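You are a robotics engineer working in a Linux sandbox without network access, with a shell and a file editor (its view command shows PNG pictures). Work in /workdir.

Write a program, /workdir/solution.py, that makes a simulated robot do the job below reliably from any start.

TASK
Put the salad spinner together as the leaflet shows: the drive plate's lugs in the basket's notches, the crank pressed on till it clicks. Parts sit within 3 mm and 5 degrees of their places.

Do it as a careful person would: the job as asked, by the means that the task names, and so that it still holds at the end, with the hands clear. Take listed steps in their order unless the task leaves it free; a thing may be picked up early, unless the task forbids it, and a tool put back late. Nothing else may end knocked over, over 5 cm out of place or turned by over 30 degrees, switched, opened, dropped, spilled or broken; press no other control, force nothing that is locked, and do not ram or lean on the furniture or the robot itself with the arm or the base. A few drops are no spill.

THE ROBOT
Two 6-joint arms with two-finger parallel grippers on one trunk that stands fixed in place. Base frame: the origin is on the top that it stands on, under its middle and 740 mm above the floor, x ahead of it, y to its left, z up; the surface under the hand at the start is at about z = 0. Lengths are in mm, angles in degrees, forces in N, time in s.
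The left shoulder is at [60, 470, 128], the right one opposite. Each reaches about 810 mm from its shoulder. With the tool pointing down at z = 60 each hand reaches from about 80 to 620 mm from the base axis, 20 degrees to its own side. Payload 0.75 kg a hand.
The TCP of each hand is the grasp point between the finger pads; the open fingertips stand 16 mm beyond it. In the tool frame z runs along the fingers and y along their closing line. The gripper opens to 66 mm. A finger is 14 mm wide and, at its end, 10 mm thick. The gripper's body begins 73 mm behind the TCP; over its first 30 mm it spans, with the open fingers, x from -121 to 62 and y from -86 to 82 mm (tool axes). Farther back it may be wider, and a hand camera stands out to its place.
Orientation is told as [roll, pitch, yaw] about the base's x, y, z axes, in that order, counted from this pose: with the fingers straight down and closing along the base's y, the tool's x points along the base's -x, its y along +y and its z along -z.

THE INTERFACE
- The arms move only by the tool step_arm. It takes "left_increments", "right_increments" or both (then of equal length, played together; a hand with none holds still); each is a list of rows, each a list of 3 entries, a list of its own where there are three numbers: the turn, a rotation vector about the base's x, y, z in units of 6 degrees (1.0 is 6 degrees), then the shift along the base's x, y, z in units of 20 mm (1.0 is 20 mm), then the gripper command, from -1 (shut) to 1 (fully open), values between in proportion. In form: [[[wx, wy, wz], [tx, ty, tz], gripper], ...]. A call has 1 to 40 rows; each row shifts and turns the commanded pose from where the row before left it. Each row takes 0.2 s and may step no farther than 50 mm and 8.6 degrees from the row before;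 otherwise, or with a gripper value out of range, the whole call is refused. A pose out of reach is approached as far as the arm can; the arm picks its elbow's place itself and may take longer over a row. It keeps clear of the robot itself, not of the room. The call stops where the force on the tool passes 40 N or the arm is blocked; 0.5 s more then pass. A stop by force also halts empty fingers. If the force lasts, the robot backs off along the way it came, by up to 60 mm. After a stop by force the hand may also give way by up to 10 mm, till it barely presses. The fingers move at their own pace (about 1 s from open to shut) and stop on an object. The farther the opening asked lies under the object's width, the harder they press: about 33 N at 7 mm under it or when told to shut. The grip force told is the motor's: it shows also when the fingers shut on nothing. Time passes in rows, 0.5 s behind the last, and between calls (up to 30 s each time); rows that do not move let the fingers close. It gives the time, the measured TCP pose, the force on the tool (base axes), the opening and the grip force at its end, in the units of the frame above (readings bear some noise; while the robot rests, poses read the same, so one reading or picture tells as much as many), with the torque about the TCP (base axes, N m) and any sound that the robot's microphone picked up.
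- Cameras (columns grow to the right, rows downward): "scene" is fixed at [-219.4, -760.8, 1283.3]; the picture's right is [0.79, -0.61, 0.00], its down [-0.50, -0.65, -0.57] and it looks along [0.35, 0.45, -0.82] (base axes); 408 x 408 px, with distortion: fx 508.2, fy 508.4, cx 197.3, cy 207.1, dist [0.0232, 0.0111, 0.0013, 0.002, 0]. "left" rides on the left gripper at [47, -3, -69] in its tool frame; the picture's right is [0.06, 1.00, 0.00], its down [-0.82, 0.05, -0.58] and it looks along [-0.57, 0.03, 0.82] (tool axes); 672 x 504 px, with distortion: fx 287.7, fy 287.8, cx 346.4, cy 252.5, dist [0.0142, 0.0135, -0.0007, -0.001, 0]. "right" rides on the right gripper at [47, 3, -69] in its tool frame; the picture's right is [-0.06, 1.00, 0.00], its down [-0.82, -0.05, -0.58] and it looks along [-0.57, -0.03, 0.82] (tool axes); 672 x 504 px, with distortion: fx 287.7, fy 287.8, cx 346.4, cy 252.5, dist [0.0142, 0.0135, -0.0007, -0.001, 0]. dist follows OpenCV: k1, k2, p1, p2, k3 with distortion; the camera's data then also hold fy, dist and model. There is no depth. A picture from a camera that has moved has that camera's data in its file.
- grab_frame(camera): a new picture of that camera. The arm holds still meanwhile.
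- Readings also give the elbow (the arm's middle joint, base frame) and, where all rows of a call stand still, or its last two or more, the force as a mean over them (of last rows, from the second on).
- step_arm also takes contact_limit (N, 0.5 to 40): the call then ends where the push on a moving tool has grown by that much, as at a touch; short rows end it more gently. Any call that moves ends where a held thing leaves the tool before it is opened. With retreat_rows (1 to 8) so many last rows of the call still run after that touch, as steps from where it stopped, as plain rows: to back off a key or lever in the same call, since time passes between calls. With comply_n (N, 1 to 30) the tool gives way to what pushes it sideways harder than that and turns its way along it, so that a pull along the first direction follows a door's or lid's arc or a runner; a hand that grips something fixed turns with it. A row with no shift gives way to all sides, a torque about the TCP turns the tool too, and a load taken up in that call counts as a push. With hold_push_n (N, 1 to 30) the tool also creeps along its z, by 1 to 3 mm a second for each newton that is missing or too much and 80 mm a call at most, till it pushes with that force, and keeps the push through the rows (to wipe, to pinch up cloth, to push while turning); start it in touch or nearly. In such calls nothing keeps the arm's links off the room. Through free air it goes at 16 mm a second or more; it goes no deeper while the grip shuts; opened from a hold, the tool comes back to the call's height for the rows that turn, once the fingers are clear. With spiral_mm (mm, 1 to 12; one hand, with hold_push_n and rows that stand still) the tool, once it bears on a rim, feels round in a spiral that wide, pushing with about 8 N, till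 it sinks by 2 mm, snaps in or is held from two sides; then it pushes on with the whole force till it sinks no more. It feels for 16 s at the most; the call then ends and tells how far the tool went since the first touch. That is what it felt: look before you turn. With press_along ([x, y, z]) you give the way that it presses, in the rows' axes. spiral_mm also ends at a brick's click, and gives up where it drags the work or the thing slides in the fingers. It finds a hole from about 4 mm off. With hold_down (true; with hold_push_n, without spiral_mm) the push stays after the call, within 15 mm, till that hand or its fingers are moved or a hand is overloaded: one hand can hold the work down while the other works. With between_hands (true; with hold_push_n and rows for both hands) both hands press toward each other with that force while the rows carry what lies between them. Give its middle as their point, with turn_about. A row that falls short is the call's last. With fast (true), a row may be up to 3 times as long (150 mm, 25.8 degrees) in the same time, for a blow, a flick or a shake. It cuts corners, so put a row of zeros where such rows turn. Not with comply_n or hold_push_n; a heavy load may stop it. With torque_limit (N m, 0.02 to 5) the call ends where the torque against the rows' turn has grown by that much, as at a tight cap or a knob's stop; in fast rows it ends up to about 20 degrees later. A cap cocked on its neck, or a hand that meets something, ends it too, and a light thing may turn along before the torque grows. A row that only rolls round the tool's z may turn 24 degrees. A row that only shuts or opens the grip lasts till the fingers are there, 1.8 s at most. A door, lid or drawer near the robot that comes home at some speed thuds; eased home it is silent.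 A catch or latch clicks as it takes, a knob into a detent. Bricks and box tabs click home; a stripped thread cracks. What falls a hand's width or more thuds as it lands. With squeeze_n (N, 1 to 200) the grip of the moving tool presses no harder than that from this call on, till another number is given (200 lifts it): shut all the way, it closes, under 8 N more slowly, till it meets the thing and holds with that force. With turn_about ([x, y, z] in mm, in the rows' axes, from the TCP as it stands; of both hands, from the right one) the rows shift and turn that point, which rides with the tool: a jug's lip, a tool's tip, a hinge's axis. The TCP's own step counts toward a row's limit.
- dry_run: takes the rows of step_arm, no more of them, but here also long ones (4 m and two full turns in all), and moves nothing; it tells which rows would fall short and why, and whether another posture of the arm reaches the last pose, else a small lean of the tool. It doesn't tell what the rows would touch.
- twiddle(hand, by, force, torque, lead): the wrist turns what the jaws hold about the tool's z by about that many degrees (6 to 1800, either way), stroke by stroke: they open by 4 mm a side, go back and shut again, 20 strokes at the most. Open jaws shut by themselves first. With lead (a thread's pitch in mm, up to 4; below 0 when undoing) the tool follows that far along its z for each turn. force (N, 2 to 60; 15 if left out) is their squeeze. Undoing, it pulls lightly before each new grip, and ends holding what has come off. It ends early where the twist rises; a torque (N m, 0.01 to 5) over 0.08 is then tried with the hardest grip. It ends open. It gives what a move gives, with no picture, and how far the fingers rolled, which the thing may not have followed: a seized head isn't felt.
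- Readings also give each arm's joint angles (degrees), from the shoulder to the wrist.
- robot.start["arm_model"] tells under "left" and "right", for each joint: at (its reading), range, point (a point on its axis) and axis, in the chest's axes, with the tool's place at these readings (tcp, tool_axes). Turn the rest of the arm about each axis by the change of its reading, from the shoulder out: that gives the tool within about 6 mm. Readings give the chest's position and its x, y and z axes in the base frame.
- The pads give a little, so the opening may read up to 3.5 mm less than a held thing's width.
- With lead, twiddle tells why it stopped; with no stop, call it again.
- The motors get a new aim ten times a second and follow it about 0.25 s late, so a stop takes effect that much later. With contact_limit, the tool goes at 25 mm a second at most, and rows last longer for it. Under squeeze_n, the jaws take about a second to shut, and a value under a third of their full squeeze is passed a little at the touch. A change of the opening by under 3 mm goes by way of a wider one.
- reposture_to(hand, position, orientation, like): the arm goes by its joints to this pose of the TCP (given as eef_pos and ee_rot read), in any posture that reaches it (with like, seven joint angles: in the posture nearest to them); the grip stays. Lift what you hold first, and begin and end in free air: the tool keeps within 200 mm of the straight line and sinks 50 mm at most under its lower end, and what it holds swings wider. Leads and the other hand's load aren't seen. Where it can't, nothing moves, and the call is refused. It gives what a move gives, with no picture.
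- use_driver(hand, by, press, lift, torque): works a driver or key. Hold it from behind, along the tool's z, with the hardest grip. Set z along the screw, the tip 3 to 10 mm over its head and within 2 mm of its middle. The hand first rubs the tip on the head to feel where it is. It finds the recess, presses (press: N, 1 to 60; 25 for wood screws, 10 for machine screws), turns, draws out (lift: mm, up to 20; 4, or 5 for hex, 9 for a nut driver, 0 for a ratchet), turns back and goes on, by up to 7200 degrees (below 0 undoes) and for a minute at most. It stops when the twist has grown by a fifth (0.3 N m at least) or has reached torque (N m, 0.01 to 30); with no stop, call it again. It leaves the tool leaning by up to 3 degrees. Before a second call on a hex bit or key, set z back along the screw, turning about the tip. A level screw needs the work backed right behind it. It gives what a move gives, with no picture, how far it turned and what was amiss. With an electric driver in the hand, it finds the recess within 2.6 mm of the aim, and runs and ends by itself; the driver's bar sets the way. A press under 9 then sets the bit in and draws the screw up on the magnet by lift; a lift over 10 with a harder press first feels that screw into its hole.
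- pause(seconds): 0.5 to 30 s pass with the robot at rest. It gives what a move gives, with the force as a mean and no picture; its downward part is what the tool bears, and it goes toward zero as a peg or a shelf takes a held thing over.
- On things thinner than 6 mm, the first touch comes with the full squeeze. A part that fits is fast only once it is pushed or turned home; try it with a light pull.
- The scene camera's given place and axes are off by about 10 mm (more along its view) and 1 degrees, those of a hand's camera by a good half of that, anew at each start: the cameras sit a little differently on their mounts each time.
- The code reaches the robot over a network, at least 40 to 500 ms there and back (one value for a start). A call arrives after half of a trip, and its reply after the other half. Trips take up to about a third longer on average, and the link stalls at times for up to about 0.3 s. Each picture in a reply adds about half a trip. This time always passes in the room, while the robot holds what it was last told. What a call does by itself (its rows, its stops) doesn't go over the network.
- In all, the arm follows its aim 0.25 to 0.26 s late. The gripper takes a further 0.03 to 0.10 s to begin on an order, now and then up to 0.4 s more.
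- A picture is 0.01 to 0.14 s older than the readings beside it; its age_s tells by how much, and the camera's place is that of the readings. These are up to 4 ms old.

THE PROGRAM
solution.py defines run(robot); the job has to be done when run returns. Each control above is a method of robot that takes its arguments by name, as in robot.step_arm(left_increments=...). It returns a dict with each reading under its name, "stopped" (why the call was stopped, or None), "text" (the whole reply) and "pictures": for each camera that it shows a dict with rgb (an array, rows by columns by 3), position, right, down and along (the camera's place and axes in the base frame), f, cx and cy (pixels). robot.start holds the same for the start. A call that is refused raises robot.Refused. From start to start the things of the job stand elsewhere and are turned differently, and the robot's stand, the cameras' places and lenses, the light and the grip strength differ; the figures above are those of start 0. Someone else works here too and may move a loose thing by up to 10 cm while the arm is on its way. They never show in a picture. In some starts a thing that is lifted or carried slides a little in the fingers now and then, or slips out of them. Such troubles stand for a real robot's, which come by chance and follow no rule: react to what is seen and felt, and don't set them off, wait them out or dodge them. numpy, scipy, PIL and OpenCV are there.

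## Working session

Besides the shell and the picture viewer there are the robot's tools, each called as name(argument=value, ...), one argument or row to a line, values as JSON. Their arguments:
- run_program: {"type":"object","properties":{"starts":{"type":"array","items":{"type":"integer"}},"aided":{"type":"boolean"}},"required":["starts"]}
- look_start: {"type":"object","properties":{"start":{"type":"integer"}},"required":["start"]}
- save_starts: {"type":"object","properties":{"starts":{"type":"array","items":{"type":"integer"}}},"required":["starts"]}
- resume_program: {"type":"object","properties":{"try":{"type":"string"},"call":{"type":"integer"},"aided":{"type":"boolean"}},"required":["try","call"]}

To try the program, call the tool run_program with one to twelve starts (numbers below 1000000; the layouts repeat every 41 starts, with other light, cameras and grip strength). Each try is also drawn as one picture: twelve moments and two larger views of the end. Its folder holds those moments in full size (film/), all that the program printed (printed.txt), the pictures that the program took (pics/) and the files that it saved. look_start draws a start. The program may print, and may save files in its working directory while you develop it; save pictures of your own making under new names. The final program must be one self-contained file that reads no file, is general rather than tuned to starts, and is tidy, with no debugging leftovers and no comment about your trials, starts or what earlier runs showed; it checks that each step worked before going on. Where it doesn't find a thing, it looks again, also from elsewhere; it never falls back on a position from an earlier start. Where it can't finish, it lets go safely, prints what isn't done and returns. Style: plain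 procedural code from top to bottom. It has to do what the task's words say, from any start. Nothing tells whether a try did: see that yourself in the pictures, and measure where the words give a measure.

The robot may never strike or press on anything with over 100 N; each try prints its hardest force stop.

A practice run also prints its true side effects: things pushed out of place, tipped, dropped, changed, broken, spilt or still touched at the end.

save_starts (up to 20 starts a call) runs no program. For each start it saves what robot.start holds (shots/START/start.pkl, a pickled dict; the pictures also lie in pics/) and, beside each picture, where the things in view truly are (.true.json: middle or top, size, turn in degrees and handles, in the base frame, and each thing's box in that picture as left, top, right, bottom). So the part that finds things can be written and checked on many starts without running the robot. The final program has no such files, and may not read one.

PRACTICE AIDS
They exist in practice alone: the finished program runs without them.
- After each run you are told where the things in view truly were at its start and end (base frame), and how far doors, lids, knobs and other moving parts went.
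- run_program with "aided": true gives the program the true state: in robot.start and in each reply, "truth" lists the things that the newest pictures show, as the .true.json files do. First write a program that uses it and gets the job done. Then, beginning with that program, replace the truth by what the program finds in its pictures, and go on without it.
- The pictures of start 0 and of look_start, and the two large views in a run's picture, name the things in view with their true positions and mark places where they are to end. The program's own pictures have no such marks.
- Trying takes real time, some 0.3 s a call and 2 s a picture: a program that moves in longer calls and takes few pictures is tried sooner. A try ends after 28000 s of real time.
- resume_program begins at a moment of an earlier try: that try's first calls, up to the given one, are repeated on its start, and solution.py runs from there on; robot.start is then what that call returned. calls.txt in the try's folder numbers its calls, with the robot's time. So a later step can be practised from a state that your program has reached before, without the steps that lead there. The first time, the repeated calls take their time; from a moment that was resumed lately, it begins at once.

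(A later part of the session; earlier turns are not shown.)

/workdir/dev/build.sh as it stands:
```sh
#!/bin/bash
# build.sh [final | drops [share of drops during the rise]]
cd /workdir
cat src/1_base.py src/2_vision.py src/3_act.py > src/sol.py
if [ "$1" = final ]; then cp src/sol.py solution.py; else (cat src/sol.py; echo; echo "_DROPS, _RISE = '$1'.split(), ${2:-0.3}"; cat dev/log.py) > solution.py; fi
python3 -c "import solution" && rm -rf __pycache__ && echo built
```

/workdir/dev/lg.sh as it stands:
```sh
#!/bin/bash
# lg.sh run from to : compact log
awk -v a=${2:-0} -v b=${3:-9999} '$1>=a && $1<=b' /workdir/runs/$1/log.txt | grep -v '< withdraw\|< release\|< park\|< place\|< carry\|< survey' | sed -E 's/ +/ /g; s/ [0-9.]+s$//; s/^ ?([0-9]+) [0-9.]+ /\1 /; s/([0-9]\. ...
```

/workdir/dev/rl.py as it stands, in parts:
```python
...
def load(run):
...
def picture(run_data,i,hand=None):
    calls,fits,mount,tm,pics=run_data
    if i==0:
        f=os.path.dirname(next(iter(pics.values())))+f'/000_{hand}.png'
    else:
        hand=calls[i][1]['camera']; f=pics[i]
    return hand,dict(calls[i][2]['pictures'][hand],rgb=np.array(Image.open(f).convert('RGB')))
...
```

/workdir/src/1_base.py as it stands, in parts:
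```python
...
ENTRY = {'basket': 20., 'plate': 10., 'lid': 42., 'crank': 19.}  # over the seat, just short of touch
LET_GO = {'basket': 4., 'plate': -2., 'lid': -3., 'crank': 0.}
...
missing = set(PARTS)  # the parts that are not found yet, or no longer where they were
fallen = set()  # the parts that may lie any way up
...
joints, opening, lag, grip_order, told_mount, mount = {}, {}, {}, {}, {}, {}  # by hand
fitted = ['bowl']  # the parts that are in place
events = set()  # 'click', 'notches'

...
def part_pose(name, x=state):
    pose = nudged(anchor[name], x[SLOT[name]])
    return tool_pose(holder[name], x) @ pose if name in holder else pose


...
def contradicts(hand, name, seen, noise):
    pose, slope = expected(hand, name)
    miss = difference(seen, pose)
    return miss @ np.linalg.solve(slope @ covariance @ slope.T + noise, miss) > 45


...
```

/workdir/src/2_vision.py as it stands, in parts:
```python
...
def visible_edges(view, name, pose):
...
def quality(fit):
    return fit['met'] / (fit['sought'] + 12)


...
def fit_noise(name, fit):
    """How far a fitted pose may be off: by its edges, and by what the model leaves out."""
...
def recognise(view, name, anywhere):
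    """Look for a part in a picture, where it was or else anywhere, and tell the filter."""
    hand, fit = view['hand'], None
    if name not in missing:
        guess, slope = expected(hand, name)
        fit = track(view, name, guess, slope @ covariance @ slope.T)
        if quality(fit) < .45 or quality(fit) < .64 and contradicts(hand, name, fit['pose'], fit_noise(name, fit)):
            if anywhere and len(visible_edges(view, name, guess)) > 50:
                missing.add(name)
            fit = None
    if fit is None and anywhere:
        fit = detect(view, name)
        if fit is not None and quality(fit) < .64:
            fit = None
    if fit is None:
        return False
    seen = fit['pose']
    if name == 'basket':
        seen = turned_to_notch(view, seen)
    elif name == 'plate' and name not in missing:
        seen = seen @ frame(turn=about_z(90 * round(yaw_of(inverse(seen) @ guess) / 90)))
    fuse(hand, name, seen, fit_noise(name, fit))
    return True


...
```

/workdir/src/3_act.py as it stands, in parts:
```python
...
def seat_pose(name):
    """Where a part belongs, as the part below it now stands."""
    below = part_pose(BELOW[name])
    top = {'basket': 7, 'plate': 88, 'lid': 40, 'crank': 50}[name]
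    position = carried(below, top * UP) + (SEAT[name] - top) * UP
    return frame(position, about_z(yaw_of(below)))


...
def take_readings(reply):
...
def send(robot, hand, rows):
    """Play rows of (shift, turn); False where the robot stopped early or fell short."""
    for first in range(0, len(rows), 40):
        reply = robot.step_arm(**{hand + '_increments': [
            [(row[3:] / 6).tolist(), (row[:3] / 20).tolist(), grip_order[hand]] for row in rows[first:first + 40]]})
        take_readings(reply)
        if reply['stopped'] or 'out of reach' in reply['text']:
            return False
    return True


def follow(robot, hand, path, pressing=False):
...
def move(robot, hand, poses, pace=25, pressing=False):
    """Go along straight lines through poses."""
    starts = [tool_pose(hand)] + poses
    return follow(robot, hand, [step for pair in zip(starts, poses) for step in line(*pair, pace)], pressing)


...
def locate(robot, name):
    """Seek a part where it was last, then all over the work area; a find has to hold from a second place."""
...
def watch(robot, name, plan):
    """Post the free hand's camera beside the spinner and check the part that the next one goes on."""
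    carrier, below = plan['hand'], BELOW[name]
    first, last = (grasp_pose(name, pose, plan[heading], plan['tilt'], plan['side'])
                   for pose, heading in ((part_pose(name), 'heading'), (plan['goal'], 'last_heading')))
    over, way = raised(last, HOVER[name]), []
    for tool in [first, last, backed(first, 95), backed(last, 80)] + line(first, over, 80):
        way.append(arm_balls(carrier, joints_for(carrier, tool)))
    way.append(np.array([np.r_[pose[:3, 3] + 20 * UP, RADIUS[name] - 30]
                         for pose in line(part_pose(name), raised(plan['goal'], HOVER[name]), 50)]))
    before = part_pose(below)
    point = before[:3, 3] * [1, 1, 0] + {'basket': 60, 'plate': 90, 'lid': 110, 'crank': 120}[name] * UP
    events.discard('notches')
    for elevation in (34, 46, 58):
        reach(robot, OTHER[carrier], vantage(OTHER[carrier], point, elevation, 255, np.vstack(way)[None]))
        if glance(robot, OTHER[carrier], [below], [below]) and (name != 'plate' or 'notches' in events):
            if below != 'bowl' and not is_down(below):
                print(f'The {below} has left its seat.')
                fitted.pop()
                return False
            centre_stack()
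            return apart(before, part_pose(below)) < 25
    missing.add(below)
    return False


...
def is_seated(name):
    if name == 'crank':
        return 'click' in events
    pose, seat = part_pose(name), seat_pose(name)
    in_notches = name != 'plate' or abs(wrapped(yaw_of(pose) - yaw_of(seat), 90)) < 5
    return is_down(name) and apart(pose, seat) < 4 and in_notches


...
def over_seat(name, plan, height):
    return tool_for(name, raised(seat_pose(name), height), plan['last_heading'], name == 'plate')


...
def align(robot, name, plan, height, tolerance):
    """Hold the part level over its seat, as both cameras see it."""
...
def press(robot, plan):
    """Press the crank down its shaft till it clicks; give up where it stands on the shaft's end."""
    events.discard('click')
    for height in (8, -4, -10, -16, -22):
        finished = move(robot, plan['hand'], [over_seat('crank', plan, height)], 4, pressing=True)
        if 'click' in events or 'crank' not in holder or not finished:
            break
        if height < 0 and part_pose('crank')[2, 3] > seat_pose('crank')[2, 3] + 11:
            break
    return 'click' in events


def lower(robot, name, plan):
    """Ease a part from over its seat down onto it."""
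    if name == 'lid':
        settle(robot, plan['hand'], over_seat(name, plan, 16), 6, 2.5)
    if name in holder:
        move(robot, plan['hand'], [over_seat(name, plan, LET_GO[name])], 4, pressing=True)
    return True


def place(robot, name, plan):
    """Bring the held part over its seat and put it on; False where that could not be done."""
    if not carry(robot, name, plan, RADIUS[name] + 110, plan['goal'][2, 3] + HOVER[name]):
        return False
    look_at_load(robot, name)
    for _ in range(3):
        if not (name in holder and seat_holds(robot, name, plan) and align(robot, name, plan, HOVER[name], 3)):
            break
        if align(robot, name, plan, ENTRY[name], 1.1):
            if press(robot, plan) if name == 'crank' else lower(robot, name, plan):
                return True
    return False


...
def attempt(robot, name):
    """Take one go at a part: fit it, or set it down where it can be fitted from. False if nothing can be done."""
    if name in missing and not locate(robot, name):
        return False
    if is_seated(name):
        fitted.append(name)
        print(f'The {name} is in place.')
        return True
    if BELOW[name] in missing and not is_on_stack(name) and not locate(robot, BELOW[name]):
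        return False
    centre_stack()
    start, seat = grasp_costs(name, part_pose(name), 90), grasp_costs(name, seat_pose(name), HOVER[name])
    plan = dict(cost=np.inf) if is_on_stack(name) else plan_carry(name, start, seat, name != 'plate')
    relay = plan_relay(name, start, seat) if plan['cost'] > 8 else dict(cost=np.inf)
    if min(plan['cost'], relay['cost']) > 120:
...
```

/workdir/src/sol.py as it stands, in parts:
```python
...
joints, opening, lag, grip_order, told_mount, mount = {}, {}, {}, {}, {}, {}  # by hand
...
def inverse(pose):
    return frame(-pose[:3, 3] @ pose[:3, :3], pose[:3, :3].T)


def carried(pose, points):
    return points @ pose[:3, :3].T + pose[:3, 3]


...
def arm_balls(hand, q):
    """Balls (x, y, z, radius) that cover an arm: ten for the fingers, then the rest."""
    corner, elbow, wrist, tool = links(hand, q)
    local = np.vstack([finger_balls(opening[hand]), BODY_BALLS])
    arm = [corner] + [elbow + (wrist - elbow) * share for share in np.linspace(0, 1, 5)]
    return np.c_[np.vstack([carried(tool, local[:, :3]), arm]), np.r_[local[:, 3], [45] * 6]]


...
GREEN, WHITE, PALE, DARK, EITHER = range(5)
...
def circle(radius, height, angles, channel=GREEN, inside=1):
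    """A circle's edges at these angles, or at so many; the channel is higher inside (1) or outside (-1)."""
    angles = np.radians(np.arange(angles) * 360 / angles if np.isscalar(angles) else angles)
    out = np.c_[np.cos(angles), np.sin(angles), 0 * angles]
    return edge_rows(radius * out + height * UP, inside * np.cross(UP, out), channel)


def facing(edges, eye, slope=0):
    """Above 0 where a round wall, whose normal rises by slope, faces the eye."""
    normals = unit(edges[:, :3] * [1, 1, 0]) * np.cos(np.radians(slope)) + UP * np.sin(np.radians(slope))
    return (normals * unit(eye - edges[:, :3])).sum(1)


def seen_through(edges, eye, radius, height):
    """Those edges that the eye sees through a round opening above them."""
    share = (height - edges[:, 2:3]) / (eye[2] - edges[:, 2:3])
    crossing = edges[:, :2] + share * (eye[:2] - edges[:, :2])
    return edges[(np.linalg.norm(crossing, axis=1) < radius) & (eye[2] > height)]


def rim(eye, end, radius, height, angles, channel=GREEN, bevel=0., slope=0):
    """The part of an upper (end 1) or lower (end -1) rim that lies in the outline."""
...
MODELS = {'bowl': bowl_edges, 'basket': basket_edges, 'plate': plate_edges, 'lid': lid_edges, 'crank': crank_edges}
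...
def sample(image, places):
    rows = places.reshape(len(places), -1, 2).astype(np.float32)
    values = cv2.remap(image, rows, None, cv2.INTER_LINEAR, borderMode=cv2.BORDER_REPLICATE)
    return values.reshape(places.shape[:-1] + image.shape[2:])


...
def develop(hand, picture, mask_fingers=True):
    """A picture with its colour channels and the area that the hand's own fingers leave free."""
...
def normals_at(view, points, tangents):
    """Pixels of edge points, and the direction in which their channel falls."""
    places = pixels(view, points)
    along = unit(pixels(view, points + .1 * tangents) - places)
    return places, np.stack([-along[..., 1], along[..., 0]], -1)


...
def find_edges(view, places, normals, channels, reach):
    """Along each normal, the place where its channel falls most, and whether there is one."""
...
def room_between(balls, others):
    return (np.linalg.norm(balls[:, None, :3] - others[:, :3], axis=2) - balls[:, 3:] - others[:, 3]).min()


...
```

```bash
cd /workdir; cat > dev/t_bowl.py <<'E'
import sys; sys.path.insert(0,'dev')
from rl import *
import sol as S
from sol import *
old=S.MODELS['bowl']
def v1(eye):
    floor = np.vstack([circle(69.1, 3.8, 80), circle(57.9, .1, 80, inside=-1)])
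    return [circle(19.85, 7.1, 40, WHITE), seen_through(floor, eye, 80, 85), rim(eye, 1, 86, 85, 80, PALE, slope=-9), foot(eye)]
def mk(r,z):
    def foot(eye):
        e=circle(r,z,80); return e[facing(e,eye,-9)>0.05]
    return foot
rows=[]
for run in sys.argv[1:]:
    D=load(run); calls,fits,mount,tm,pics=D
    for f in fits:
        if f[2]=='bowl' and f[0]>0 and f[3] is not None and f[5]>.4:
            h,p=picture(D,f[0]); S.mount[h]=mount[h]; S.opening[h]=66
            eye=inverse(f[4])[:3,3]; el=np.degrees(np.arctan2(eye[2],np.hypot(*eye[:2])))
            if el>62: continue
            v=S.develop(h,p)
            e=mk(69.1,0)(eye)
            if len(e)<10: continue
            pl,n=normals_at(v,carried(f[4],e[:,:3]),e[:,3:6]@f[4][:3,:3].T)
            ok=sample(v['free'],pl)>3
            t,found=find_edges(v,pl,n,e[:,6],6)
            off=((t-pl)*n).sum(1)*np.linalg.norm(carried(f[4],e[:,:3]),axis=1)/v['f']
            if ok.sum()>8: print(run,f[0],'el %.0f q %.2f'%(el,f[5]),ok.sum(),(found&ok).sum(),np.percentile(off[found&ok],[20,50,80]) if (found&ok).any() else '')
E
python3 dev/t_bowl.py 020_start24 017_start0 017_start3 017_start9 017_start16 2>&1 | head -50
```

```text
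020_start24 2 el 49 q 0.71 24 21 [-2.2 -1.7 -0.9]
020_start24 8 el 40 q 0.50 26 26 [-2.1 -1.8 -1. ]
020_start24 10 el 54 q 0.84 13 13 [-0.3  0.7  0.8]
020_start24 12 el 52 q 0.66 9 9 [-3.  -0.   0.1]
020_start24 14 el 35 q 0.61 29 29 [-1.5 -1.4 -1. ]
020_start24 27 el 35 q 0.51 29 29 [-1.7 -1.5 -1.3]
020_start24 31 el 35 q 0.42 29 25 [-1.7 -1.6 -1.4]
020_start24 46 el 44 q 0.60 25 24 [-1.6 -1.5 -1. ]
020_start24 65 el 44 q 0.79 25 24 [-1.7 -1.3 -1. ]
020_start24 78 el 44 q 0.81 25 24 [-1.7 -1.2 -0.8]
020_start24 91 el 44 q 0.73 25 25 [-1.8 -1.3 -0.9]
020_start24 94 el 45 q 0.63 25 15 [-1.4 -1.2 -1. ]
017_start0 2 el 43 q 0.70 28 28 [-1.5 -1.1 -0.7]
017_start0 4 el 46 q 0.72 28 28 [-0.6 -0.4  0.1]
017_start0 6 el 31 q 0.67 20 20 [-2.9 -1.4 -0.9]
017_start0 8 el 47 q 0.81 26 26 [-2.  -1.2 -0.6]
017_start0 10 el 58 q 0.85 20 20 [-0.6 -0.4  0.2]
017_start0 12 el 34 q 0.57 17 17 [-0.6 -0.5 -0.3]
017_start0 14 el 43 q 0.73 15 14 [-2.2 -1.4 -0.6]
017_start0 32 el 43 q 0.73 21 21 [-3.  -2.  -1.4]
017_start0 35 el 43 q 0.61 21 15 [-5.  -2.3 -2. ]
017_start3 2 el 43 q 0.73 28 22 [-1.1  1.5  4.8]
017_start3 4 el 50 q 0.64 26 21 [-0.7 -0.   0.3]
017_start3 8 el 44 q 0.74 28 28 [-1.  -0.8 -0.4]
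017_start3 10 el 54 q 0.90 24 24 [-1.1 -0.5  0.1]
017_start3 12 el 33 q 0.50 12 12 [1.9 2.2 2.6]
017_start3 14 el 43 q 0.78 26 26 [-1.6 -1.5 -1.1]
017_start3 26 el 44 q 0.76 26 26 [-1.9 -1.5 -1. ]
017_start3 42 el 45 q 0.73 25 25 [-1.9 -1.5 -1.2]
017_start3 46 el 46 q 0.73 25 17 [-2.3 -1.3 -0.9]
017_start9 2 el 47 q 0.69 26 23 [-0.8 -0.   0.5]
017_start9 4 el 53 q 0.76 24 24 [-1.2 -0.9 -0.1]
017_start9 6 el 33 q 0.72 32 32 [-1.  -0.8 -0.5]
017_start9 8 el 39 q 0.67 30 30 [-1.2 -0.8 -0.5]
017_start9 10 el 49 q 0.87 21 21 [-0.8 -0.6 -0.3]
017_start9 12 el 31 q 0.60 28 28 [-1.7 -1.2 -0.8]
017_start9 14 el 43 q 0.67 12 12 [-2.4 -1.6 -0.8]
017_start9 32 el 43 q 0.65 16 16 [-2.8 -1.9 -1.4]
017_start9 36 el 43 q 0.54 17 11 [-2.9 -1.8 -1.4]
017_start9 39 el 43 q 0.60 18 11 [-2.  -1.5 -1.1]
017_start16 2 el 43 q 0.74 28 25 [-0.5 -0.4  0.1]
017_start16 4 el 51 q 0.68 26 26 [-0.5 -0.   0.7]
017_start16 8 el 43 q 0.73 28 28 [-0.9 -0.5  0.1]
017_start16 10 el 54 q 0.90 25 25 [-0.6  0.   0.7]
017_start16 14 el 43 q 0.74 24 23 [-2.5 -1.8 -1.3]
017_start16 31 el 43 q 0.72 14 14 [-2.3 -1.1 -0.7]
017_start16 49 el 43 q 0.67 19 19 [-1.9 -1.3 -0.7]
017_start16 53 el 43 q 0.54 18 8 [-1.9 -1.3 -0.9]
```

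```bash
cd /workdir; python3 - <<'E'
import re
def sub(f,a,b,c=1):
    s=open(f).read(); assert s.count(a)>=1,(f,a); open(f,'w').write(s.replace(a,b) if c==0 else s.replace(a,b,c))
V,A,B='src/2_vision.py','src/3_act.py','src/1_base.py'
sub(V,"""        if quality(fit) < .45 or quality(fit) < .64 and contradicts(hand, name, fit['pose'], fit_noise(name, fit)):
            if anywhere and len(visible_edges(view, name, guess)) > 50:
                missing.add(name)
            fit = None
""","""        absent = quality(fit) < .3 or quality(fit) < .64 and contradicts(hand, name, fit['pose'], fit_noise(name, fit))
        if absent and anywhere and len(visible_edges(view, name, guess)) > 50:
            missing.add(name)
        if absent or quality(fit) < .45:
            fit = None
""")
sub(B,"events = set()  # 'click', 'notches'","events = set()  # 'notches' seen, 'click' heard, 'crank home'")
sub(A,"""        reply = robot.step_arm(**{hand + '_increments': [
            [(row[3:] / 6).tolist(), (row[:3] / 20).tolist(), grip_order[hand]] for row in rows[first:first + 40]]})
        take_readings(reply)
""","""        try:
            reply = robot.step_arm(**{hand + '_increments': [
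                [(row[3:] / 6).tolist(), (row[:3] / 20).tolist(), grip_order[hand]] for row in rows[first:first + 40]]})
        except robot.Refused as refusal:
            print('A move was refused:', refusal)
            return False
        take_readings(reply)
""")
sub(A,"""        return 'click' in events
    pose, seat""","""        return 'crank home' in events
    if name in missing:
        return False
    pose, seat""")
sub(A,"""        if 'click' in events or 'crank' not in holder or not finished:
            break
        if height < 0 and part_pose('crank')[2, 3] > seat_pose('crank')[2, 3] + 11:
            break
    return 'click' in events
""","""        if 'click' in events:
            events.add('crank home')
            return True
        if 'crank' not in holder or not finished:
            break
        if height < 0 and part_pose('crank')[2, 3] > seat_pose('crank')[2, 3] + 11:
            break
    return False
""")
sub(A,"""        move(robot, plan['hand'], [over_seat(name, plan, LET_GO[name])], 4, pressing=True)
    return True
""","""        move(robot, plan['hand'], [over_seat(name, plan, LET_GO[name])], 4, pressing=True)
""")
sub(A,"""        if align(robot, name, plan, ENTRY[name], 1.1):
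            if press(robot, plan) if name == 'crank' else lower(robot, name, plan):
                return True
    return False
""","""        if not align(robot, name, plan, ENTRY[name], 1.1):
            continue
        if name != 'crank':
            lower(robot, name, plan)
            return True
        if press(robot, plan):
            return True
    return False
""")
sub(A,"""    if name in missing and not locate(robot, name):
        return False
    if is_seated(name):
        fitted.append(name)
""","""    if name in missing and not is_seated(name) and not locate(robot, name):
        return False
    if is_seated(name):
        fitted.append(name)
        fallen.discard(name)
""")
sub(A,"for elevation in (34, 46, 58):","for elevation in (44, 34, 58) if name == 'basket' else (34, 46, 58):")
E
dev/build.sh
```

```text
built
```

run_program(
  starts=[5,21,1,4,6,7,8,10],
  aided=true,
)

```text
start 5: the program ran to its end; ended at 345 s after 184 calls; force stops 0; side effects: none; picture: runs/021_start5/film.png
truly, at the start (base frame, mm): spinner bowl middle [298.0, 110.0, 43.0], turned -83.0 degrees; spinner basket middle [323.0, 314.0, 52.0], turned 176.0 degrees; drive plate middle [211.0, -98.0, 31.0], turned 0.0 degrees; spinner lid middle [230.0, -320.0, 28.0], turned 157.0 degrees; spinner crank middle [279.0, 526.0, 27.0], turned -107.0 degrees; blue cutting board middle [310.0, -195.0, 4.0], turned -90.0 degrees; cream cutting board middle [304.0, 393.0, 4.0], turned -88.0 degrees; salad spinner leaflet middle [560.0, 168.0, 133.0], turned -84.0 degrees
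truly, at the end (base frame, mm): spinner bowl middle [298.0, 110.0, 43.0], turned -83.0 degrees; spinner basket middle [299.0, 109.0, 51.0], turned -177.0 degrees; spinner lid middle [298.0, 109.0, 99.0], turned 138.0 degrees; spinner crank middle [313.0, 86.0, 140.0], turned -146.0 degrees; grater housing middle [370.0, -510.0, 76.0], turned -90.0 degrees; cream cutting board middle [304.0, 393.0, 4.0], turned -88.0 degrees; grater crank middle [256.0, -495.0, 12.0], turned 162.0 degrees; blue cutting board middle [310.0, -195.0, 4.0], turned -90.0 degrees; salad spinner leaflet middle [560.0, 168.0, 133.0], turned -84.0 degrees; cheese grater leaflet middle [594.0, -640.0, 133.0], turned -90.0 degrees; cheddar cube middle [360.0, -755.0, 24.0], turned -82.0 degrees; small cheese slab middle [360.0, -755.0, 3.0], turned -90.0 degrees
The basket is in place.
The plate is in place.
The lid is in place.
The crank is in place.

start 21: the program crashed; ended at 311 s after 215 calls; force stops 0; side effects: none; picture: runs/021_start21/film.png
truly, at the start (base frame, mm): spinner bowl middle [290.0, 222.0, 43.0], turned -91.0 degrees; spinner basket middle [256.0, 403.0, 52.0], turned -92.0 degrees; drive plate middle [291.0, 23.0, 31.0], turned -97.0 degrees; spinner lid middle [226.0, -225.0, 27.0], turned 66.0 degrees; spinner crank middle [391.0, 419.0, 27.0], turned -47.0 degrees; grater housing middle [370.0, -410.0, 76.0], turned -90.0 degrees; cheese grater leaflet middle [594.0, -540.0, 133.0], turned -90.0 degrees; grater crank middle [256.0, -395.0, 12.0], turned 162.0 degrees; cheddar cube middle [360.0, -655.0, 24.0], turned -82.0 degrees; small cheese slab middle [360.0, -655.0, 3.0], turned -90.0 degrees; cream cutting board middle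 [310.0, 480.0, 4.0], turned -90.0 degrees; salad spinner leaflet middle [609.0, 233.0, 133.0], turned -101.0 degrees; blue cutting board middle [306.0, -86.0, 4.0], turned -87.0 degrees
truly, at the end (base frame, mm): spinner bowl middle [290.0, 221.0, 43.0], turned -91.0 degrees; spinner basket middle [290.0, 222.0, 51.0], turned -87.0 degrees; drive plate middle [290.0, 223.0, 113.0], turned -87.0 degrees; spinner lid middle [290.0, 222.0, 99.0], turned 67.0 degrees; spinner crank middle [326.0, 211.0, 139.0], turned -105.0 degrees; grater housing middle [370.0, -410.0, 76.0], turned -90.0 degrees; grater crank middle [256.0, -395.0, 12.0], turned 162.0 degrees; cheddar cube middle [360.0, -655.0, 24.0], turned -82.0 degrees; grating drum middle [250.0, -680.0, 36.0], turned 0.0 degrees; cheese grater leaflet middle [594.0, -540.0, 133.0], turned -90.0 degrees; small cheese slab middle [360.0, -655.0, 3.0], turned -90.0 degrees; drum rest middle [250.0, -690.0, 12.0], turned -90.0 degrees; cream cutting board middle [310.0, 480.0, 4.0], turned -90.0 degrees; salad spinner leaflet middle [609.0, 233.0, 133.0], turned -101.0 degrees; blue cutting board middle [306.0, -86.0, 4.0], turned -87.0 degrees
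The basket is in place.
The plate is in place.
The lid is in place.
Traceback (most recent call last):
  File "solution.py", line 1613, in run
    _run(_Robot(robot))
    ~~~~^^^^^^^^^^^^^^^
  File "solution.py", line 1444, in run
    if len(fitted) == len(PARTS) or not attempt(robot, PARTS[len(fitted)]):
                                        ~~~~~~~^^^^^^^^^^^^^^^^^^^^^^^^^^^
  File "solution.py", line 1547, in g
    r = f(*a, **k)
  File "solution.py", line 1395, in attempt
    if name in missing and not is_seated(name) and not locate(robot, name):
                                                       ~~~~~~^^^^^^^^^^^^^
  File "solution.py", line 1547, in g
    r = f(*a, **k)
  File "solution.py", line 1117, in locate
    look_at(robot, hands_for(point)[0], point, 60, 220)
    ~~~~~~~^^^^^^^^^^^^^^^^^^^^^^^^^^^^^^^^^^^^^^^^^^^^
  File "solution.py", line 1084, in look_at
    reach(robot, hand, vantage(hand, point, elevation, distance, [arm_now(OTHER[hand])]))
    ~~~~~^^^^^^^^^^^^^^^^^^^^^^^^^^^^^^^^^^^^^^^^^^^^^^^^^^^^^^^^^^^^^^^^^^^^^^^^^^^^^^^^
  File "solution.py", line 1078, in reach
    if room_between(arm_balls(hand, joints_for(hand, tool)), arm_now(OTHER[hand])) < 35:
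                                    ~~~~~~~~~~^^^^^^^^^^^^
  File "solution.py", line 203, in joints_for
    wrist = tool[:3, 3] - HAND * tool[:3, 2] - SHOULDER[hand]
            ~~~~^^^^^^^
TypeError: 'NoneType' object is not subscriptable

start 1: the program ran to its end; ended at 344 s after 199 calls; force stops 0; side effects: none; picture: runs/021_start1/film.png
truly, at the start (base frame, mm): spinner bowl middle [274.0, 22.0, 43.0], turned -92.0 degrees; spinner basket middle [152.0, 258.0, 52.0], turned -9.0 degrees; drive plate middle [239.0, -195.0, 31.0], turned -102.0 degrees; spinner lid middle [300.0, -433.0, 28.0], turned -18.0 degrees; spinner crank middle [231.0, 440.0, 27.0], turned -129.0 degrees; cream cutting board middle [242.0, 293.0, 4.0], turned -92.0 degrees; salad spinner leaflet middle [513.0, -16.0, 133.0], turned -84.0 degrees; blue cutting board middle [246.0, -305.0, 4.0], turned -92.0 degrees
truly, at the end (base frame, mm): spinner bowl middle [274.0, 22.0, 43.0], turned -92.0 degrees; spinner basket middle [274.0, 23.0, 51.0], turned 5.0 degrees; spinner lid middle [275.0, 23.0, 99.0], turned 30.0 degrees; spinner crank middle [302.0, 20.0, 140.0], turned -98.0 degrees; blue cutting board middle [246.0, -305.0, 4.0], turned -92.0 degrees; cream cutting board middle [242.0, 293.0, 4.0], turned -92.0 degrees; grater housing middle [320.0, -610.0, 76.0], turned -90.0 degrees; grater crank middle [206.0, -595.0, 12.0], turned 162.0 degrees
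The basket has slipped out of the fingers.
The basket is in place.
The plate has slipped out of the fingers.
The plate is in place.
The lid is in place.
The crank is in place.

start 4: the program ran to its end; ended at 225 s after 160 calls; force stops 0; side effects: none; picture: runs/021_start4/film.png
truly, at the start (base frame, mm): spinner bowl middle [284.0, 5.0, 43.0], turned -90.0 degrees; spinner basket middle [275.0, 227.0, 52.0], turned 32.0 degrees; drive plate middle [299.0, -207.0, 31.0], turned 95.0 degrees; spinner lid middle [338.0, -448.0, 29.0], turned -95.0 degrees; spinner crank middle [325.0, 477.0, 19.0], turned -137.0 degrees; cream cutting board middle [315.0, 275.0, 4.0], turned -92.0 degrees; blue cutting board middle [310.0, -297.0, 4.0], turned -89.0 degrees; salad spinner leaflet middle [596.0, 80.0, 133.0], turned -97.0 degrees
truly, at the end (base frame, mm): spinner bowl middle [284.0, 6.0, 43.0], turned -91.0 degrees; spinner basket middle [285.0, 7.0, 51.0], turned 33.0 degrees; spinner lid middle [285.0, 6.0, 99.0], turned -88.0 degrees; spinner crank middle [305.0, -13.0, 140.0], turned -135.0 degrees; blue cutting board middle [310.0, -297.0, 4.0], turned -89.0 degrees; cream cutting board middle [315.0, 275.0, 4.0], turned -92.0 degrees; grater housing middle [370.0, -610.0, 76.0], turned -90.0 degrees; grater crank middle [256.0, -595.0, 12.0], turned 162.0 degrees
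The basket is in place.
The plate is in place.
The lid is in place.
The crank is in place.

start 6: the program crashed; ended at 246 s after 139 calls; force stops 0; side effects: none; picture: runs/021_start6/film.png
truly, at the start (base frame, mm): spinner bowl middle [302.0, 115.0, 43.0], turned -89.0 degrees; spinner basket middle [195.0, 304.0, 52.0], turned -98.0 degrees; drive plate middle [291.0, -89.0, 31.0], turned -102.0 degrees; spinner lid middle [254.0, -327.0, 29.0], turned 7.0 degrees; spinner crank middle [251.0, 532.0, 27.0], turned -158.0 degrees; grater housing middle [370.0, -510.0, 76.0], turned -90.0 degrees; cheese grater leaflet middle [594.0, -640.0, 133.0], turned -90.0 degrees; cream cutting board middle [281.0, 386.0, 4.0], turned -93.0 degrees; cheddar cube middle [360.0, -755.0, 24.0], turned -82.0 degrees; blue cutting board middle [298.0, -199.0, 4.0], turned -92.0 degrees; small cheese slab middle [360.0, -755.0, 3.0], turned -90.0 degrees; salad spinner leaflet middle [584.0, 135.0, 133.0], turned -81.0 degrees
truly, at the end (base frame, mm): spinner bowl middle [302.0, 115.0, 43.0], turned -89.0 degrees; spinner basket middle [302.0, 116.0, 51.0], turned -102.0 degrees; drive plate middle [302.0, 115.0, 113.0], turned -102.0 degrees; spinner lid middle [301.0, 115.0, 99.0], turned 11.0 degrees; spinner crank middle [251.0, 532.0, 27.0], turned -158.0 degrees; cream cutting board middle [281.0, 386.0, 4.0], turned -93.0 degrees; salad spinner leaflet middle [584.0, 135.0, 133.0], turned -81.0 degrees; blue cutting board middle [298.0, -199.0, 4.0], turned -92.0 degrees
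The basket is in place.
The plate is in place.
The lid is in place.
Traceback (most recent call last):
  File "solution.py", line 1613, in run
    _run(_Robot(robot))
    ~~~~^^^^^^^^^^^^^^^
  File "solution.py", line 1444, in run
    if len(fitted) == len(PARTS) or not attempt(robot, PARTS[len(fitted)]):
                                        ~~~~~~~^^^^^^^^^^^^^^^^^^^^^^^^^^^
  File "solution.py", line 1547, in g
    r = f(*a, **k)
  File "solution.py", line 1395, in attempt
    if name in missing and not is_seated(name) and not locate(robot, name):
                               ~~~~~~~~~^^^^^^
  File "solution.py", line 1550, in g
    x = after(r, *a, **k)
  File "solution.py", line 1568, in <lambda>
    _wrap('is_seated', lambda n: '', lambda r, n: '%s %s ' % (r, n) + _p(part_pose(n)) + ' seat ' + _p(seat_pose(n)) + ' ' + _t(n) + ' below ' + _t(BELOW[n]))
                                                                         ~~~~~~~~~^^^
  File "solution.py", line 245, in part_pose
    pose = nudged(anchor[name], x[SLOT[name]])
                  ~~~~~~^^^^^^
KeyError: 'crank'

start 7: the program ran to its end; ended at 272 s after 142 calls; force stops 0; side effects: none; picture: runs/021_start7/film.png
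truly, at the start (base frame, mm): spinner bowl middle [325.0, 26.0, 43.0], turned -95.0 degrees; spinner basket middle [251.0, 216.0, 52.0], turned 178.0 degrees; drive plate middle [287.0, -188.0, 31.0], turned -96.0 degrees; spinner lid middle [274.0, -404.0, 29.0], turned 79.0 degrees; spinner crank middle [372.0, 403.0, 27.0], turned 137.0 degrees; cream cutting board middle [298.0, 293.0, 4.0], turned -87.0 degrees; salad spinner leaflet middle [552.0, -86.0, 133.0], turned -90.0 degrees; blue cutting board middle [305.0, -297.0, 4.0], turned -86.0 degrees
truly, at the end (base frame, mm): spinner bowl middle [325.0, 26.0, 43.0], turned -95.0 degrees; spinner basket middle [325.0, 27.0, 51.0], turned -179.0 degrees; spinner lid middle [324.0, 26.0, 99.0], turned 98.0 degrees; spinner crank middle [298.0, 25.0, 140.0], turned 93.0 degrees; blue cutting board middle [305.0, -297.0, 4.0], turned -86.0 degrees; cream cutting board middle [298.0, 293.0, 4.0], turned -87.0 degrees; grater housing middle [370.0, -610.0, 76.0], turned -90.0 degrees; grater crank middle [256.0, -595.0, 12.0], turned 162.0 degrees; salad spinner leaflet middle [552.0, -86.0, 133.0], turned -90.0 degrees
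The basket is in place.
The plate is in place.
The lid is in place.
The crank is in place.

start 8: the program ran to its end; ended at 458 s after 263 calls; force stops 0; side effects: none; picture: runs/021_start8/film.png
truly, at the start (base frame, mm): spinner bowl middle [335.0, -1.0, 43.0], turned 178.0 degrees; spinner basket middle [196.0, 263.0, 52.0], turned 0.0 degrees; drive plate middle [274.0, -236.0, 31.0], turned -116.0 degrees; spinner lid middle [281.0, -448.0, 29.0], turned -88.0 degrees; spinner crank middle [245.0, 430.0, 27.0], turned 37.0 degrees; blue cutting board middle [296.0, -297.0, 4.0], turned -89.0 degrees; salad spinner leaflet middle [584.0, -11.0, 133.0], turned -86.0 degrees; cream cutting board middle [251.0, 282.0, 4.0], turned -102.0 degrees
truly, at the end (base frame, mm): spinner bowl middle [335.0, -1.0, 43.0], turned 178.0 degrees; spinner basket middle [335.0, -1.0, 51.0], turned 5.0 degrees; spinner lid middle [334.0, -1.0, 99.0], turned -81.0 degrees; spinner crank middle [332.0, 27.0, 140.0], turned 5.0 degrees; blue cutting board middle [296.0, -297.0, 4.0], turned -89.0 degrees; grater housing middle [370.0, -610.0, 76.0], turned -90.0 degrees; cream cutting board middle [251.0, 282.0, 4.0], turned -102.0 degrees; grater crank middle [256.0, -595.0, 12.0], turned 162.0 degrees
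The basket has slipped out of the fingers.
The basket has slipped out of the fingers.
The basket is in place.
The plate is in place.
The lid has slipped out of the fingers.
The lid is in place.
The crank has slipped out of the fingers.
The crank is in place.

start 10: the program ran to its end; ended at 220 s after 152 calls; force stops 0; side effects: none; picture: runs/021_start10/film.png
truly, at the start (base frame, mm): spinner bowl middle [252.0, 5.0, 43.0], turned -89.0 degrees; spinner basket middle [154.0, 280.0, 52.0], turned -173.0 degrees; drive plate middle [197.0, -203.0, 31.0], turned 92.0 degrees; spinner lid middle [286.0, -457.0, 28.0], turned 104.0 degrees; spinner crank middle [303.0, 268.0, 27.0], turned 53.0 degrees; blue cutting board middle [260.0, -295.0, 4.0], turned -90.0 degrees; cream cutting board middle [240.0, 296.0, 4.0], turned -95.0 degrees; salad spinner leaflet middle [553.0, -68.0, 133.0], turned -103.0 degrees
truly, at the end (base frame, mm): spinner bowl middle [252.0, 5.0, 43.0], turned -89.0 degrees; spinner basket middle [252.0, 6.0, 51.0], turned -156.0 degrees; spinner lid middle [253.0, 6.0, 99.0], turned 116.0 degrees; spinner crank middle [231.0, 21.0, 140.0], turned 54.0 degrees; blue cutting board middle [260.0, -295.0, 4.0], turned -90.0 degrees; grater housing middle [320.0, -610.0, 76.0], turned -90.0 degrees; cream cutting board middle [240.0, 296.0, 4.0], turned -95.0 degrees; grater crank middle [206.0, -595.0, 12.0], turned 162.0 degrees
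The basket is in place.
The plate is in place.
The lid is in place.
The crank is in place.
```

```bash
cd /workdir; dev/lg.sh 021_start21 165 300 | cut -c1-200 | grep -v 'File\|\^\|~~' | head -90; echo; dev/lg.sh 021_start6 0 13 | grep crank
```

```text
165 . left 3 [285.6 215.6 190.1] F [-3.6 8.5 -5.4] gap 22.5 
166 SEE left crank track 0.69/42 miss [-0.4 0.1 0.3 2.6 0.7 0.2] chi 2 (282.9 220.8 157.3 y2.5 t1.6) TRUE(289 222 157 y-88 t3)
167 SEE right crank track 0.57/82 miss [ 0.6 3. -1.1 4.1 -0.4 2. ] chi 9 (283.5 220.9 156.8 y2.9 t2.6) TRUE(290 222 157 y-88 t3)
167 SEE right lid track 0.87/234 miss [ 0.9 -0.1 -1.2 -0.3 0.4 -0. ] chi 18 (284.0 220.2 76.6 y-0.1 t0.2) TRUE(290 222 78 y67 t0)
168 SEE right crank track 0.59/82 miss [-0. 2.2 0.3 2.8 -0.3 1.3] chi 8 (283.5 221.0 157.0 y3.1 t3.1) TRUE(290 222 157 y-88 t3)
169 . left 3 [285.9 216.4 186.6] F [ 5. -10.3 2.8] gap 22.5 
170 SEE left crank track 0.74/41 miss [-0.5 0.1 0.6 -0.4 0.3 -0.5] chi 0 (284.1 220.2 153.8 y3.5 t0.5) TRUE(290 223 154 y-87 t0)
171 SEE right crank track 0.67/82 miss [ 1.7 -1.9 -0.4 -6.9 -0.5 -2.3] chi 27 (285.4 219.8 153.2 y3.1 t2.3) TRUE(290 223 154 y-87 t0)
171 SEE right lid track 0.85/234 miss [ 1.6 0.5 0.2 0. 0.5 -0.1] chi 32 (284.4 220.4 76.8 y1.4 t0.3) TRUE(290 222 78 y67 t0)
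172 SEE right crank track 0.72/84 miss [ 0.3 -1.8 -0.8 -5. -0.2 -1.4] chi 23 (285.6 219.5 152.8 y2.8 t3.5) TRUE(290 223 154 y-87 t0)
172 < align False cpu 5.4
172 put_back crank
172 set_down crank
172 carry crank
173 . left 12 [283.9 421.9 190.6] F [ 9.4 -3.8 2.8] gap 22.5 
174 SEE left crank track 0.75/51 miss [-1.6 0.2 1.6 3. 0.2 0.6] chi 4 (280.6 420.0 157.8 y1.7 t0.7) TRUE(288 421 159 y-88 t2)
175 . left 15 [284.2 419.1 39.4] F [ 0. -1.3 7.6] gap 22.5 
175 release crank
176 . left 3 [283.9 419.2 39.2] F [-0.9 -1.7 6.7] gap 22.5 
177 . left 1 [283.7 419.1 38.9] F [-2.2 1.5 3.8] gap 40.6 
178 . left 8 [264. 422.8 126.9] F [ 4.2 -0.1 -7.4] gap 40.6 
179 . left 1 [264.3 422.5 129.5] F [ 2.7 0.6 -6.1] gap 65.9 
179 < set_down None cpu 0.1
179 < put_back None cpu 0.2
180 not right crank track 0.29/98 TRUE(288 422 8 y-88 t0)
181 SEE left crank track 0.76/85 miss [-1.2 -0.3 0.1 -0.4 -0.7 0.6] chi 0 (279.9 420.3 6.5 y2.3 t0.6) TRUE(288 422 8 y-88 t0)
181 < attempt True cpu 8.9
181 attempt crank
181 < is_seated False crank (279.9 420.3 6.5 y2.3 t0.6) seat (284.6 220.6 120.5 y1.4 t0.0) TRUE(288 422 8 y-88 t0) below TRUE(290 222 78 y67 t0) cpu 0.0
181 watch crank
182 . right 5 [304.7 119.4 175.3] F [-0.7 -4.1 -7.5] gap 66.0 
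183 SEE right lid track 0.90/239 miss [ 0.8 -2. -3.6 -1.1 0.4 0.8] chi 31 (284.5 220.0 76.8 y-0.3 t0.4) TRUE(290 222 78 y67 t0)
183 < watch True cpu 0.2
183 pick crank
183 close_in PLAN cost=0.2 hand=left tilt=6.0 side=0.0 heading=2.3 last_heading=346.4 goal (284.6 220.6 120.5 y1.4 t0.0)
184 . left 8 [277.5 424.2 126.7] F [-7.4 2.1 -3.5] gap 65.9 
185 SEE left crank track 0.71/88 miss [ 0.5 -0.1 -0.3 0.1 0.5 0.2] chi 0 (280.1 420.2 6.2 y2.4 t0.4) TRUE(288 422 8 y-88 t0)
186 . left 6 [284.7 421.8 64.9] F [-0.5 -1. 5.8] gap 65.9 
187 SEE left crank track 0.80/85 miss [ 0.5 -0.1 -0.2 0.7 -1. 0.2] chi 1 (280.3 420.2 6.2 y2.5 t0.6) TRUE(288 422 8 y-88 t0)
188 . left 1 [284.2 421.8 64.1] F [-1.7 -0.3 5.2] gap 40.0 
189 . left 5 [288.5 418.7 36.6] F [ 0.8 -0.5 6. ] gap 40.0 
190 SEE left crank track 0.76/82 miss [ 0.3 -0.2 -0.5 0.2 -0.4 -0. ] chi 0 (280.4 420.1 5.9 y2.5 t0.7) TRUE(288 422 8 y-88 t0)
190 < close_in True cpu 0.7
191 . left 1 [288.3 418.7 35.8] F [-0.6 2.8 6.8] gap 23.1 
192 . left 5 [289.4 418.7 61.3] F [ 0.8 -0.5 -9.4] gap 23.1 
193 SEE left crank track 0.85/66 miss [ 0.2 -1. 0.6 0.4 0.6 1. ] chi 0 (281.9 417.9 31.9 y3.2 t0.3) TRUE(289 420 33 y-87 t0)
193 < pick True cpu 0.8
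193 place crank
193 carry crank 177.1 155.4
194 . left 9 [290.8 399.3 186.1] F [ 1.8 0.6 -8.3] gap 23.1 
195 SEE left crank track 0.74/66 miss [-0. 0. -0. 0.6 0.3 0.1] chi 0 (283.2 398.0 156.3 y18.1 t0.9) TRUE(290 400 157 y-72 t0)
196 SEE right crank track 0.74/72 miss [-14. 7.5 11.2 1.8 -1.6 2. ] chi 155 (269.2 405.5 167.5 y20.1 t3.1) TRUE(290 400 157 y-72 t0)
196 SEE right lid track 0.90/241 miss [-4.9 4.7 6.5 2. -1.7 -1.3] chi 749 (279.6 224.6 83.3 y-1.5 t2.2) TRUE(290 222 78 y67 t0)
196 align crank 35.0 3
197 . left 10 [292.5 208.1 175.6] F [-5.4 6.4 -4.9] gap 23.1 
198 not left crank track 0.48/59 TRUE(292 213 144 y-102 t3)
199 not right crank track 0.57/75 TRUE(292 213 144 y-102 t3)
199 SEE right lid track 0.84/242 miss [ 4.4 -2.3 -3.5 -1.4 1.7 -0.7] chi 301 (284.0 222.3 79.8 y-2.2 t0.4) TRUE(290 222 78 y67 t0)
200 not right crank track 0.63/75 TRUE(292 212 144 y-102 t3)
201 . left 3 [300. 207.6 176.6] F [-6.6 7. -4.1] gap 23.1 
202 SEE left crank track 0.75/55 miss [ 7.7 -13.9 -11. -1.4 2.6 -2. ] chi 61 (293.1 209.5 147.3 y-12.5 t2.7) TRUE(299 212 145 y-103 t2)
203 SEE right crank track 0.67/83 miss [ -0.4 -1.1 1.7 -15.2 4. 2. ] chi 85 (292.7 208.5 148.9 y-10.7 t17.5) TRUE(299 212 145 y-103 t2)
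203 SEE right lid track 0.85/237 miss [-0.4 0.1 0.1 0. -0.1 1.6] chi 1 (283.8 222.3 79.8 y-2.1 t0.3) TRUE(290 222 78 y67 t0)
204 SEE right crank track 0.65/88 miss [-0.4 -1.5 0.1 -1.5 0.8 0.9] chi 2 (292.5 207.6 149.0 y-10.2 t18.5) TRUE(300 212 145 y-103 t2)
205 . left 6 [298.7 211. 181.5] F [-3.7 13.2 -5.5] gap 23.1 ['left hand out of reach, approached as far as the arm can']
205 < align False cpu 1.7
205 put_back crank
205 set_down crank
205 carry crank
206 . left 13 [298.5 210.6 181.7] F [-4.2 11. -4.4] gap 23.1 ['left hand out of reach, approached as far as the arm can']
206 release crank
207 . left 3 [298.7 210.3 181.8] F [-4.2 10.8 -3.3] gap 23.1 
208 . left 1 [298.7 210.1 182. ] F [-4.7 9.8 -3. ] gap 40.1 
209 . left 9 [298.7 210. 182.1] F [-5.3 9.4 -3. ] gap 40.1 ['left hand out of reach, approached as far as the arm can']
210 . left 1 [298.5 209.7 182.4] F [-0.4 7.2 -2.3] gap 66.1 
210 < set_down None cpu 0.0
210 < put_back None cpu 0.0
211 not right crank track 0.42/65 TRUE(299 218 105 y-105 t24)
212 not left crank track 0.29/54 TRUE(299 218 105 y-105 t24)
212 < attempt True cpu 4.6
212 attempt crank
212 < is_seated False crank (292.2 214.3 153.5 y-9.6 t11.6) seat (284.0 222.1 123.3 y-2.1 t0.0) TRUE(299 218 105 y-105 t24) below TRUE(290 222 78 y67 t0) cpu 0.0
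212 locate crank
212 park right
213 . right 20 [ 295. -396.8 280.3] F [10.1 3.9 4.7] gap 66.0 
214 . left 18 [274.3 233.5 327.4] F [ -8.4 9.5 -10.4] gap 66.1 ['left hand out of reach, approached as far as the arm can']
215 SEE left crank detect 0.73/61 (294.9 213.9 105.7 y-11.8 t13.8) TRUE(299 218 105 y-105 t24)
215 Traceback (most recent call last):
215 left errors [ 0.9 0. 0.4 -2.3 1.4 -0.4 0. 0. 0. 0. 0. 0. 0.6 -0.2 -1.1 0.1 -0.1 0.1]
215 right errors [-0.1 -0.4 0.5 0.5 1.4 -1.2 0. -0. -0. 0. -0. -0. 0.1 -0.3 -1.1 -0.3 0.1 0.1]

0 not left crank detect 0.25/85 TRUE(241 557 8 y-158 t0)
2 not left crank detect 0.58/86 TRUE(241 557 8 y-158 t0)
4 not left crank detect 0.28/89 TRUE(241 557 8 y-158 t0)
6 not left crank detect 0.51/95 TRUE(241 557 8 y-158 t0)
8 not right crank detect 0.14/81 TRUE(241 557 8 y-158 t0)
10 not right crank detect 0.25/90 TRUE(241 557 8 y-158 t0)
12 not right crank detect 0.28/87 TRUE(241 557 8 y-158 t0)
```

```bash
cd /workdir; python3 - <<'E'
import sys; sys.path.insert(0,'dev')
from rl import *
import sol as S
calls,fits,mount,tm,pics=load('021_start21')
for i in list(range(150,172,2))+list(range(181,216)):
    k,kw,rep=calls[i]
    if k=='step_arm':
        S.take_readings(rep)
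        print(i,list(kw)[0][:1],np.array(rep['right_eef_pos']),np.array(rep['right_ee_rot']),np.array(rep['right_wrist_force']),np.array(rep['right_joint angles']), np.array(rep['left_joint angles']),'room %.0f'%S.room_between(S.arm_balls('left',S.joints['left']),S.arm_balls('right',S.joints['right'])))
print(calls[205][2]['text'][:600])
E
python3 dev/rl.py /tmp/a.png 2 021_start21:183 021_start21:196 021_start21:199 021_start21:198
```

```text
182 r [304.7 119.4 175.3] [  0.2 -31.5  90.3] [-0.7 -4.1 -7.5] [ 63.1  42.4   0.   40.6  14.9  69.2 -29.2] [ 17.1 -40.3   0.  145.4  -5.1  54.8   3.5] room 188
184 l [304.5 119.9 177.2] [  0.1 -31.6  90.4] [ 0.1 -1.4 -4.7] [ 63.2  42.3   0.   40.5  14.9  69.2 -29.1] [ 15.3 -27.9   0.  136.6  -4.1  64.   17.7] room 173
186 l [304.2 119.9 178.5] [  0.  -31.7  90.5] [ 0.6  2.2 -4. ] [ 63.2  42.3   0.   40.4  14.9  69.2 -29.1] [ 14.9 -20.1   0.  144.1  -4.3  48.   17.2] room 199
188 l [304.1 119.9 179.1] [ -0.1 -31.8  90.5] [ 1.6  2.7 -3.1] [ 63.2  42.2   0.   40.4  14.9  69.2 -29.1] [ 14.9 -19.9   0.  144.2  -4.3  48.   17.2] room 200
189 l [304.2 120.2 180.1] [ -0.1 -31.9  90.6] [ 4.   7.1 -1.7] [ 63.2  42.2   0.   40.3  14.9  69.3 -29.1] [ 15.1 -14.7   0.  146.4  -4.4  40.3  17.3] room 202
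191 l [304.1 120.2 180.4] [ -0.1 -31.9  90.6] [ 7.6 12.8  1.8] [ 63.2  42.1   0.   40.4  14.9  69.3 -29.1] [ 15.5 -14.7   0.  146.6  -5.1  40.   18.2] room 202
192 l [303.7 119.9 180.5] [ -0.1 -31.9  90.6] [ 7.7 12.4  1.2] [ 63.2  42.1   0.   40.4  14.9  69.3 -29.1] [ 15.4 -18.7   0.  143.8  -4.5  46.6  17.3] room 197
194 l [303.5 119.9 181.5] [ -0.2 -31.9  90.6] [ 6.  11.4  0.8] [ 63.3  42.    0.   40.4  14.9  69.3 -29.1] [ 22.3 -26.6   0.  124.2  -6.6  75.5  38.5] room 129
197 l [303.9 119.5 181.9] [ -0.4 -31.8  90.3] [-3.4 -6.2 -5.7] [ 63.3  41.9   0.   40.4  14.4  69.3 -28.5] [ 50.1  -4.9   0.  106.   -3.1  72.5  35.5] room -4
201 l [303.5 119.8 182.7] [ -0.6 -31.8  90.4] [-2.5 -4.3 -4.8] [ 63.5  41.9   0.   40.3  14.1  69.3 -28.4] [ 49.5  -4.1   0.  105.   -3.5  72.6  34.7] room -7
205 l [304.3 119.5 183.9] [ -0.9 -31.8  90.7] [-0.9 -6.  -4.3] [ 63.4  41.8   0.   40.2  14.1  69.4 -28.7] [ 52.6  -2.7   0.  102.7  -9.7  77.3  39.3] room -15
206 l [304.6 119.3 184.3] [ -0.9 -31.8  90.7] [-0.7 -4.5 -4.5] [ 63.4  41.8   0.   40.2  14.1  69.4 -28.7] [ 52.7  -2.7   0.  102.7  -9.7  77.3  39.3] room -15
207 l [304.8 119.1 184.6] [ -1.  -31.9  90.7] [-0.4 -4.  -3.8] [ 63.4  41.8   0.   40.1  14.   69.4 -28.7] [ 52.8  -2.7   0.  102.6  -9.7  77.3  39.3] room -15
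208 l [304.9 119.  184.9] [ -1.  -31.9  90.7] [ 0.7 -3.  -2.5] [ 63.3  41.8   0.   40.1  14.   69.4 -28.7] [ 52.8  -2.7   0.  102.6  -9.7  77.3  39.3] room -15
209 l [305.  119.  185.1] [ -1.  -31.9  90.6] [-0.2 -2.3 -2.7] [ 63.3  41.8   0.   40.1  14.   69.4 -28.6] [ 52.8  -2.7   0.  102.6  -9.7  77.3  39.3] room -15
210 l [305.2 119.  185.5] [ -1.  -31.9  90.6] [ 2.2 -1.2 -2.5] [ 63.3  41.7   0.   40.1  14.   69.4 -28.6] [ 52.8  -2.6   0.  102.5  -9.7  77.3  39.3] room -15
213 r [ 295.  -396.8  280.3] [-1.   2.9 13.8] [10.1  3.9  4.7] [ 17.9 -18.7   0.   99.4  -0.8 102.3   4. ] [ 53.3  -2.6   0.  102.4  -9.7  77.4  39.3] room 432
214 l [ 294.4 -397.1  279.9] [-1.   3.  13.7] [8.  2.9 3.9] [ 17.9 -18.7   0.   99.5  -0.8 102.3   4. ] [ 49.1   6.1   0.   64.6  -2.5 125.3   3.1] room 424
clock: 296.1
left_eef_pos: [298.7, 211.0, 181.5]
left_ee_rot: [5.8, -8.0, -15.6]
left_wrist_force: [-3.7, 13.2, -5.5]
left_torque: [-0.13, -0.14, -0.1]
left_finger_gap: 23.1
left_grip_force: 33.4
left_joint angles: [52.6, -2.7, 0.0, 102.7, -9.7, 77.3, 39.3]
left_elbow: [89.6, 437.8, 428.9]
left hand out of reach, approached as far as the arm can: row 3 (row 3: the arm would meet the other arm; short by 4.0 mm and 5.0 degrees)
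right_eef_pos: [304.3, 119.5, 183.9]
right_ee_rot: [-0.9, -31.8, 90.7]
right_wrist_force: [-0.9, -6.0, -4.3]
right_torque: [1.24, -0.14, 0.05]
right_finger_gap: 66.0
righ
```

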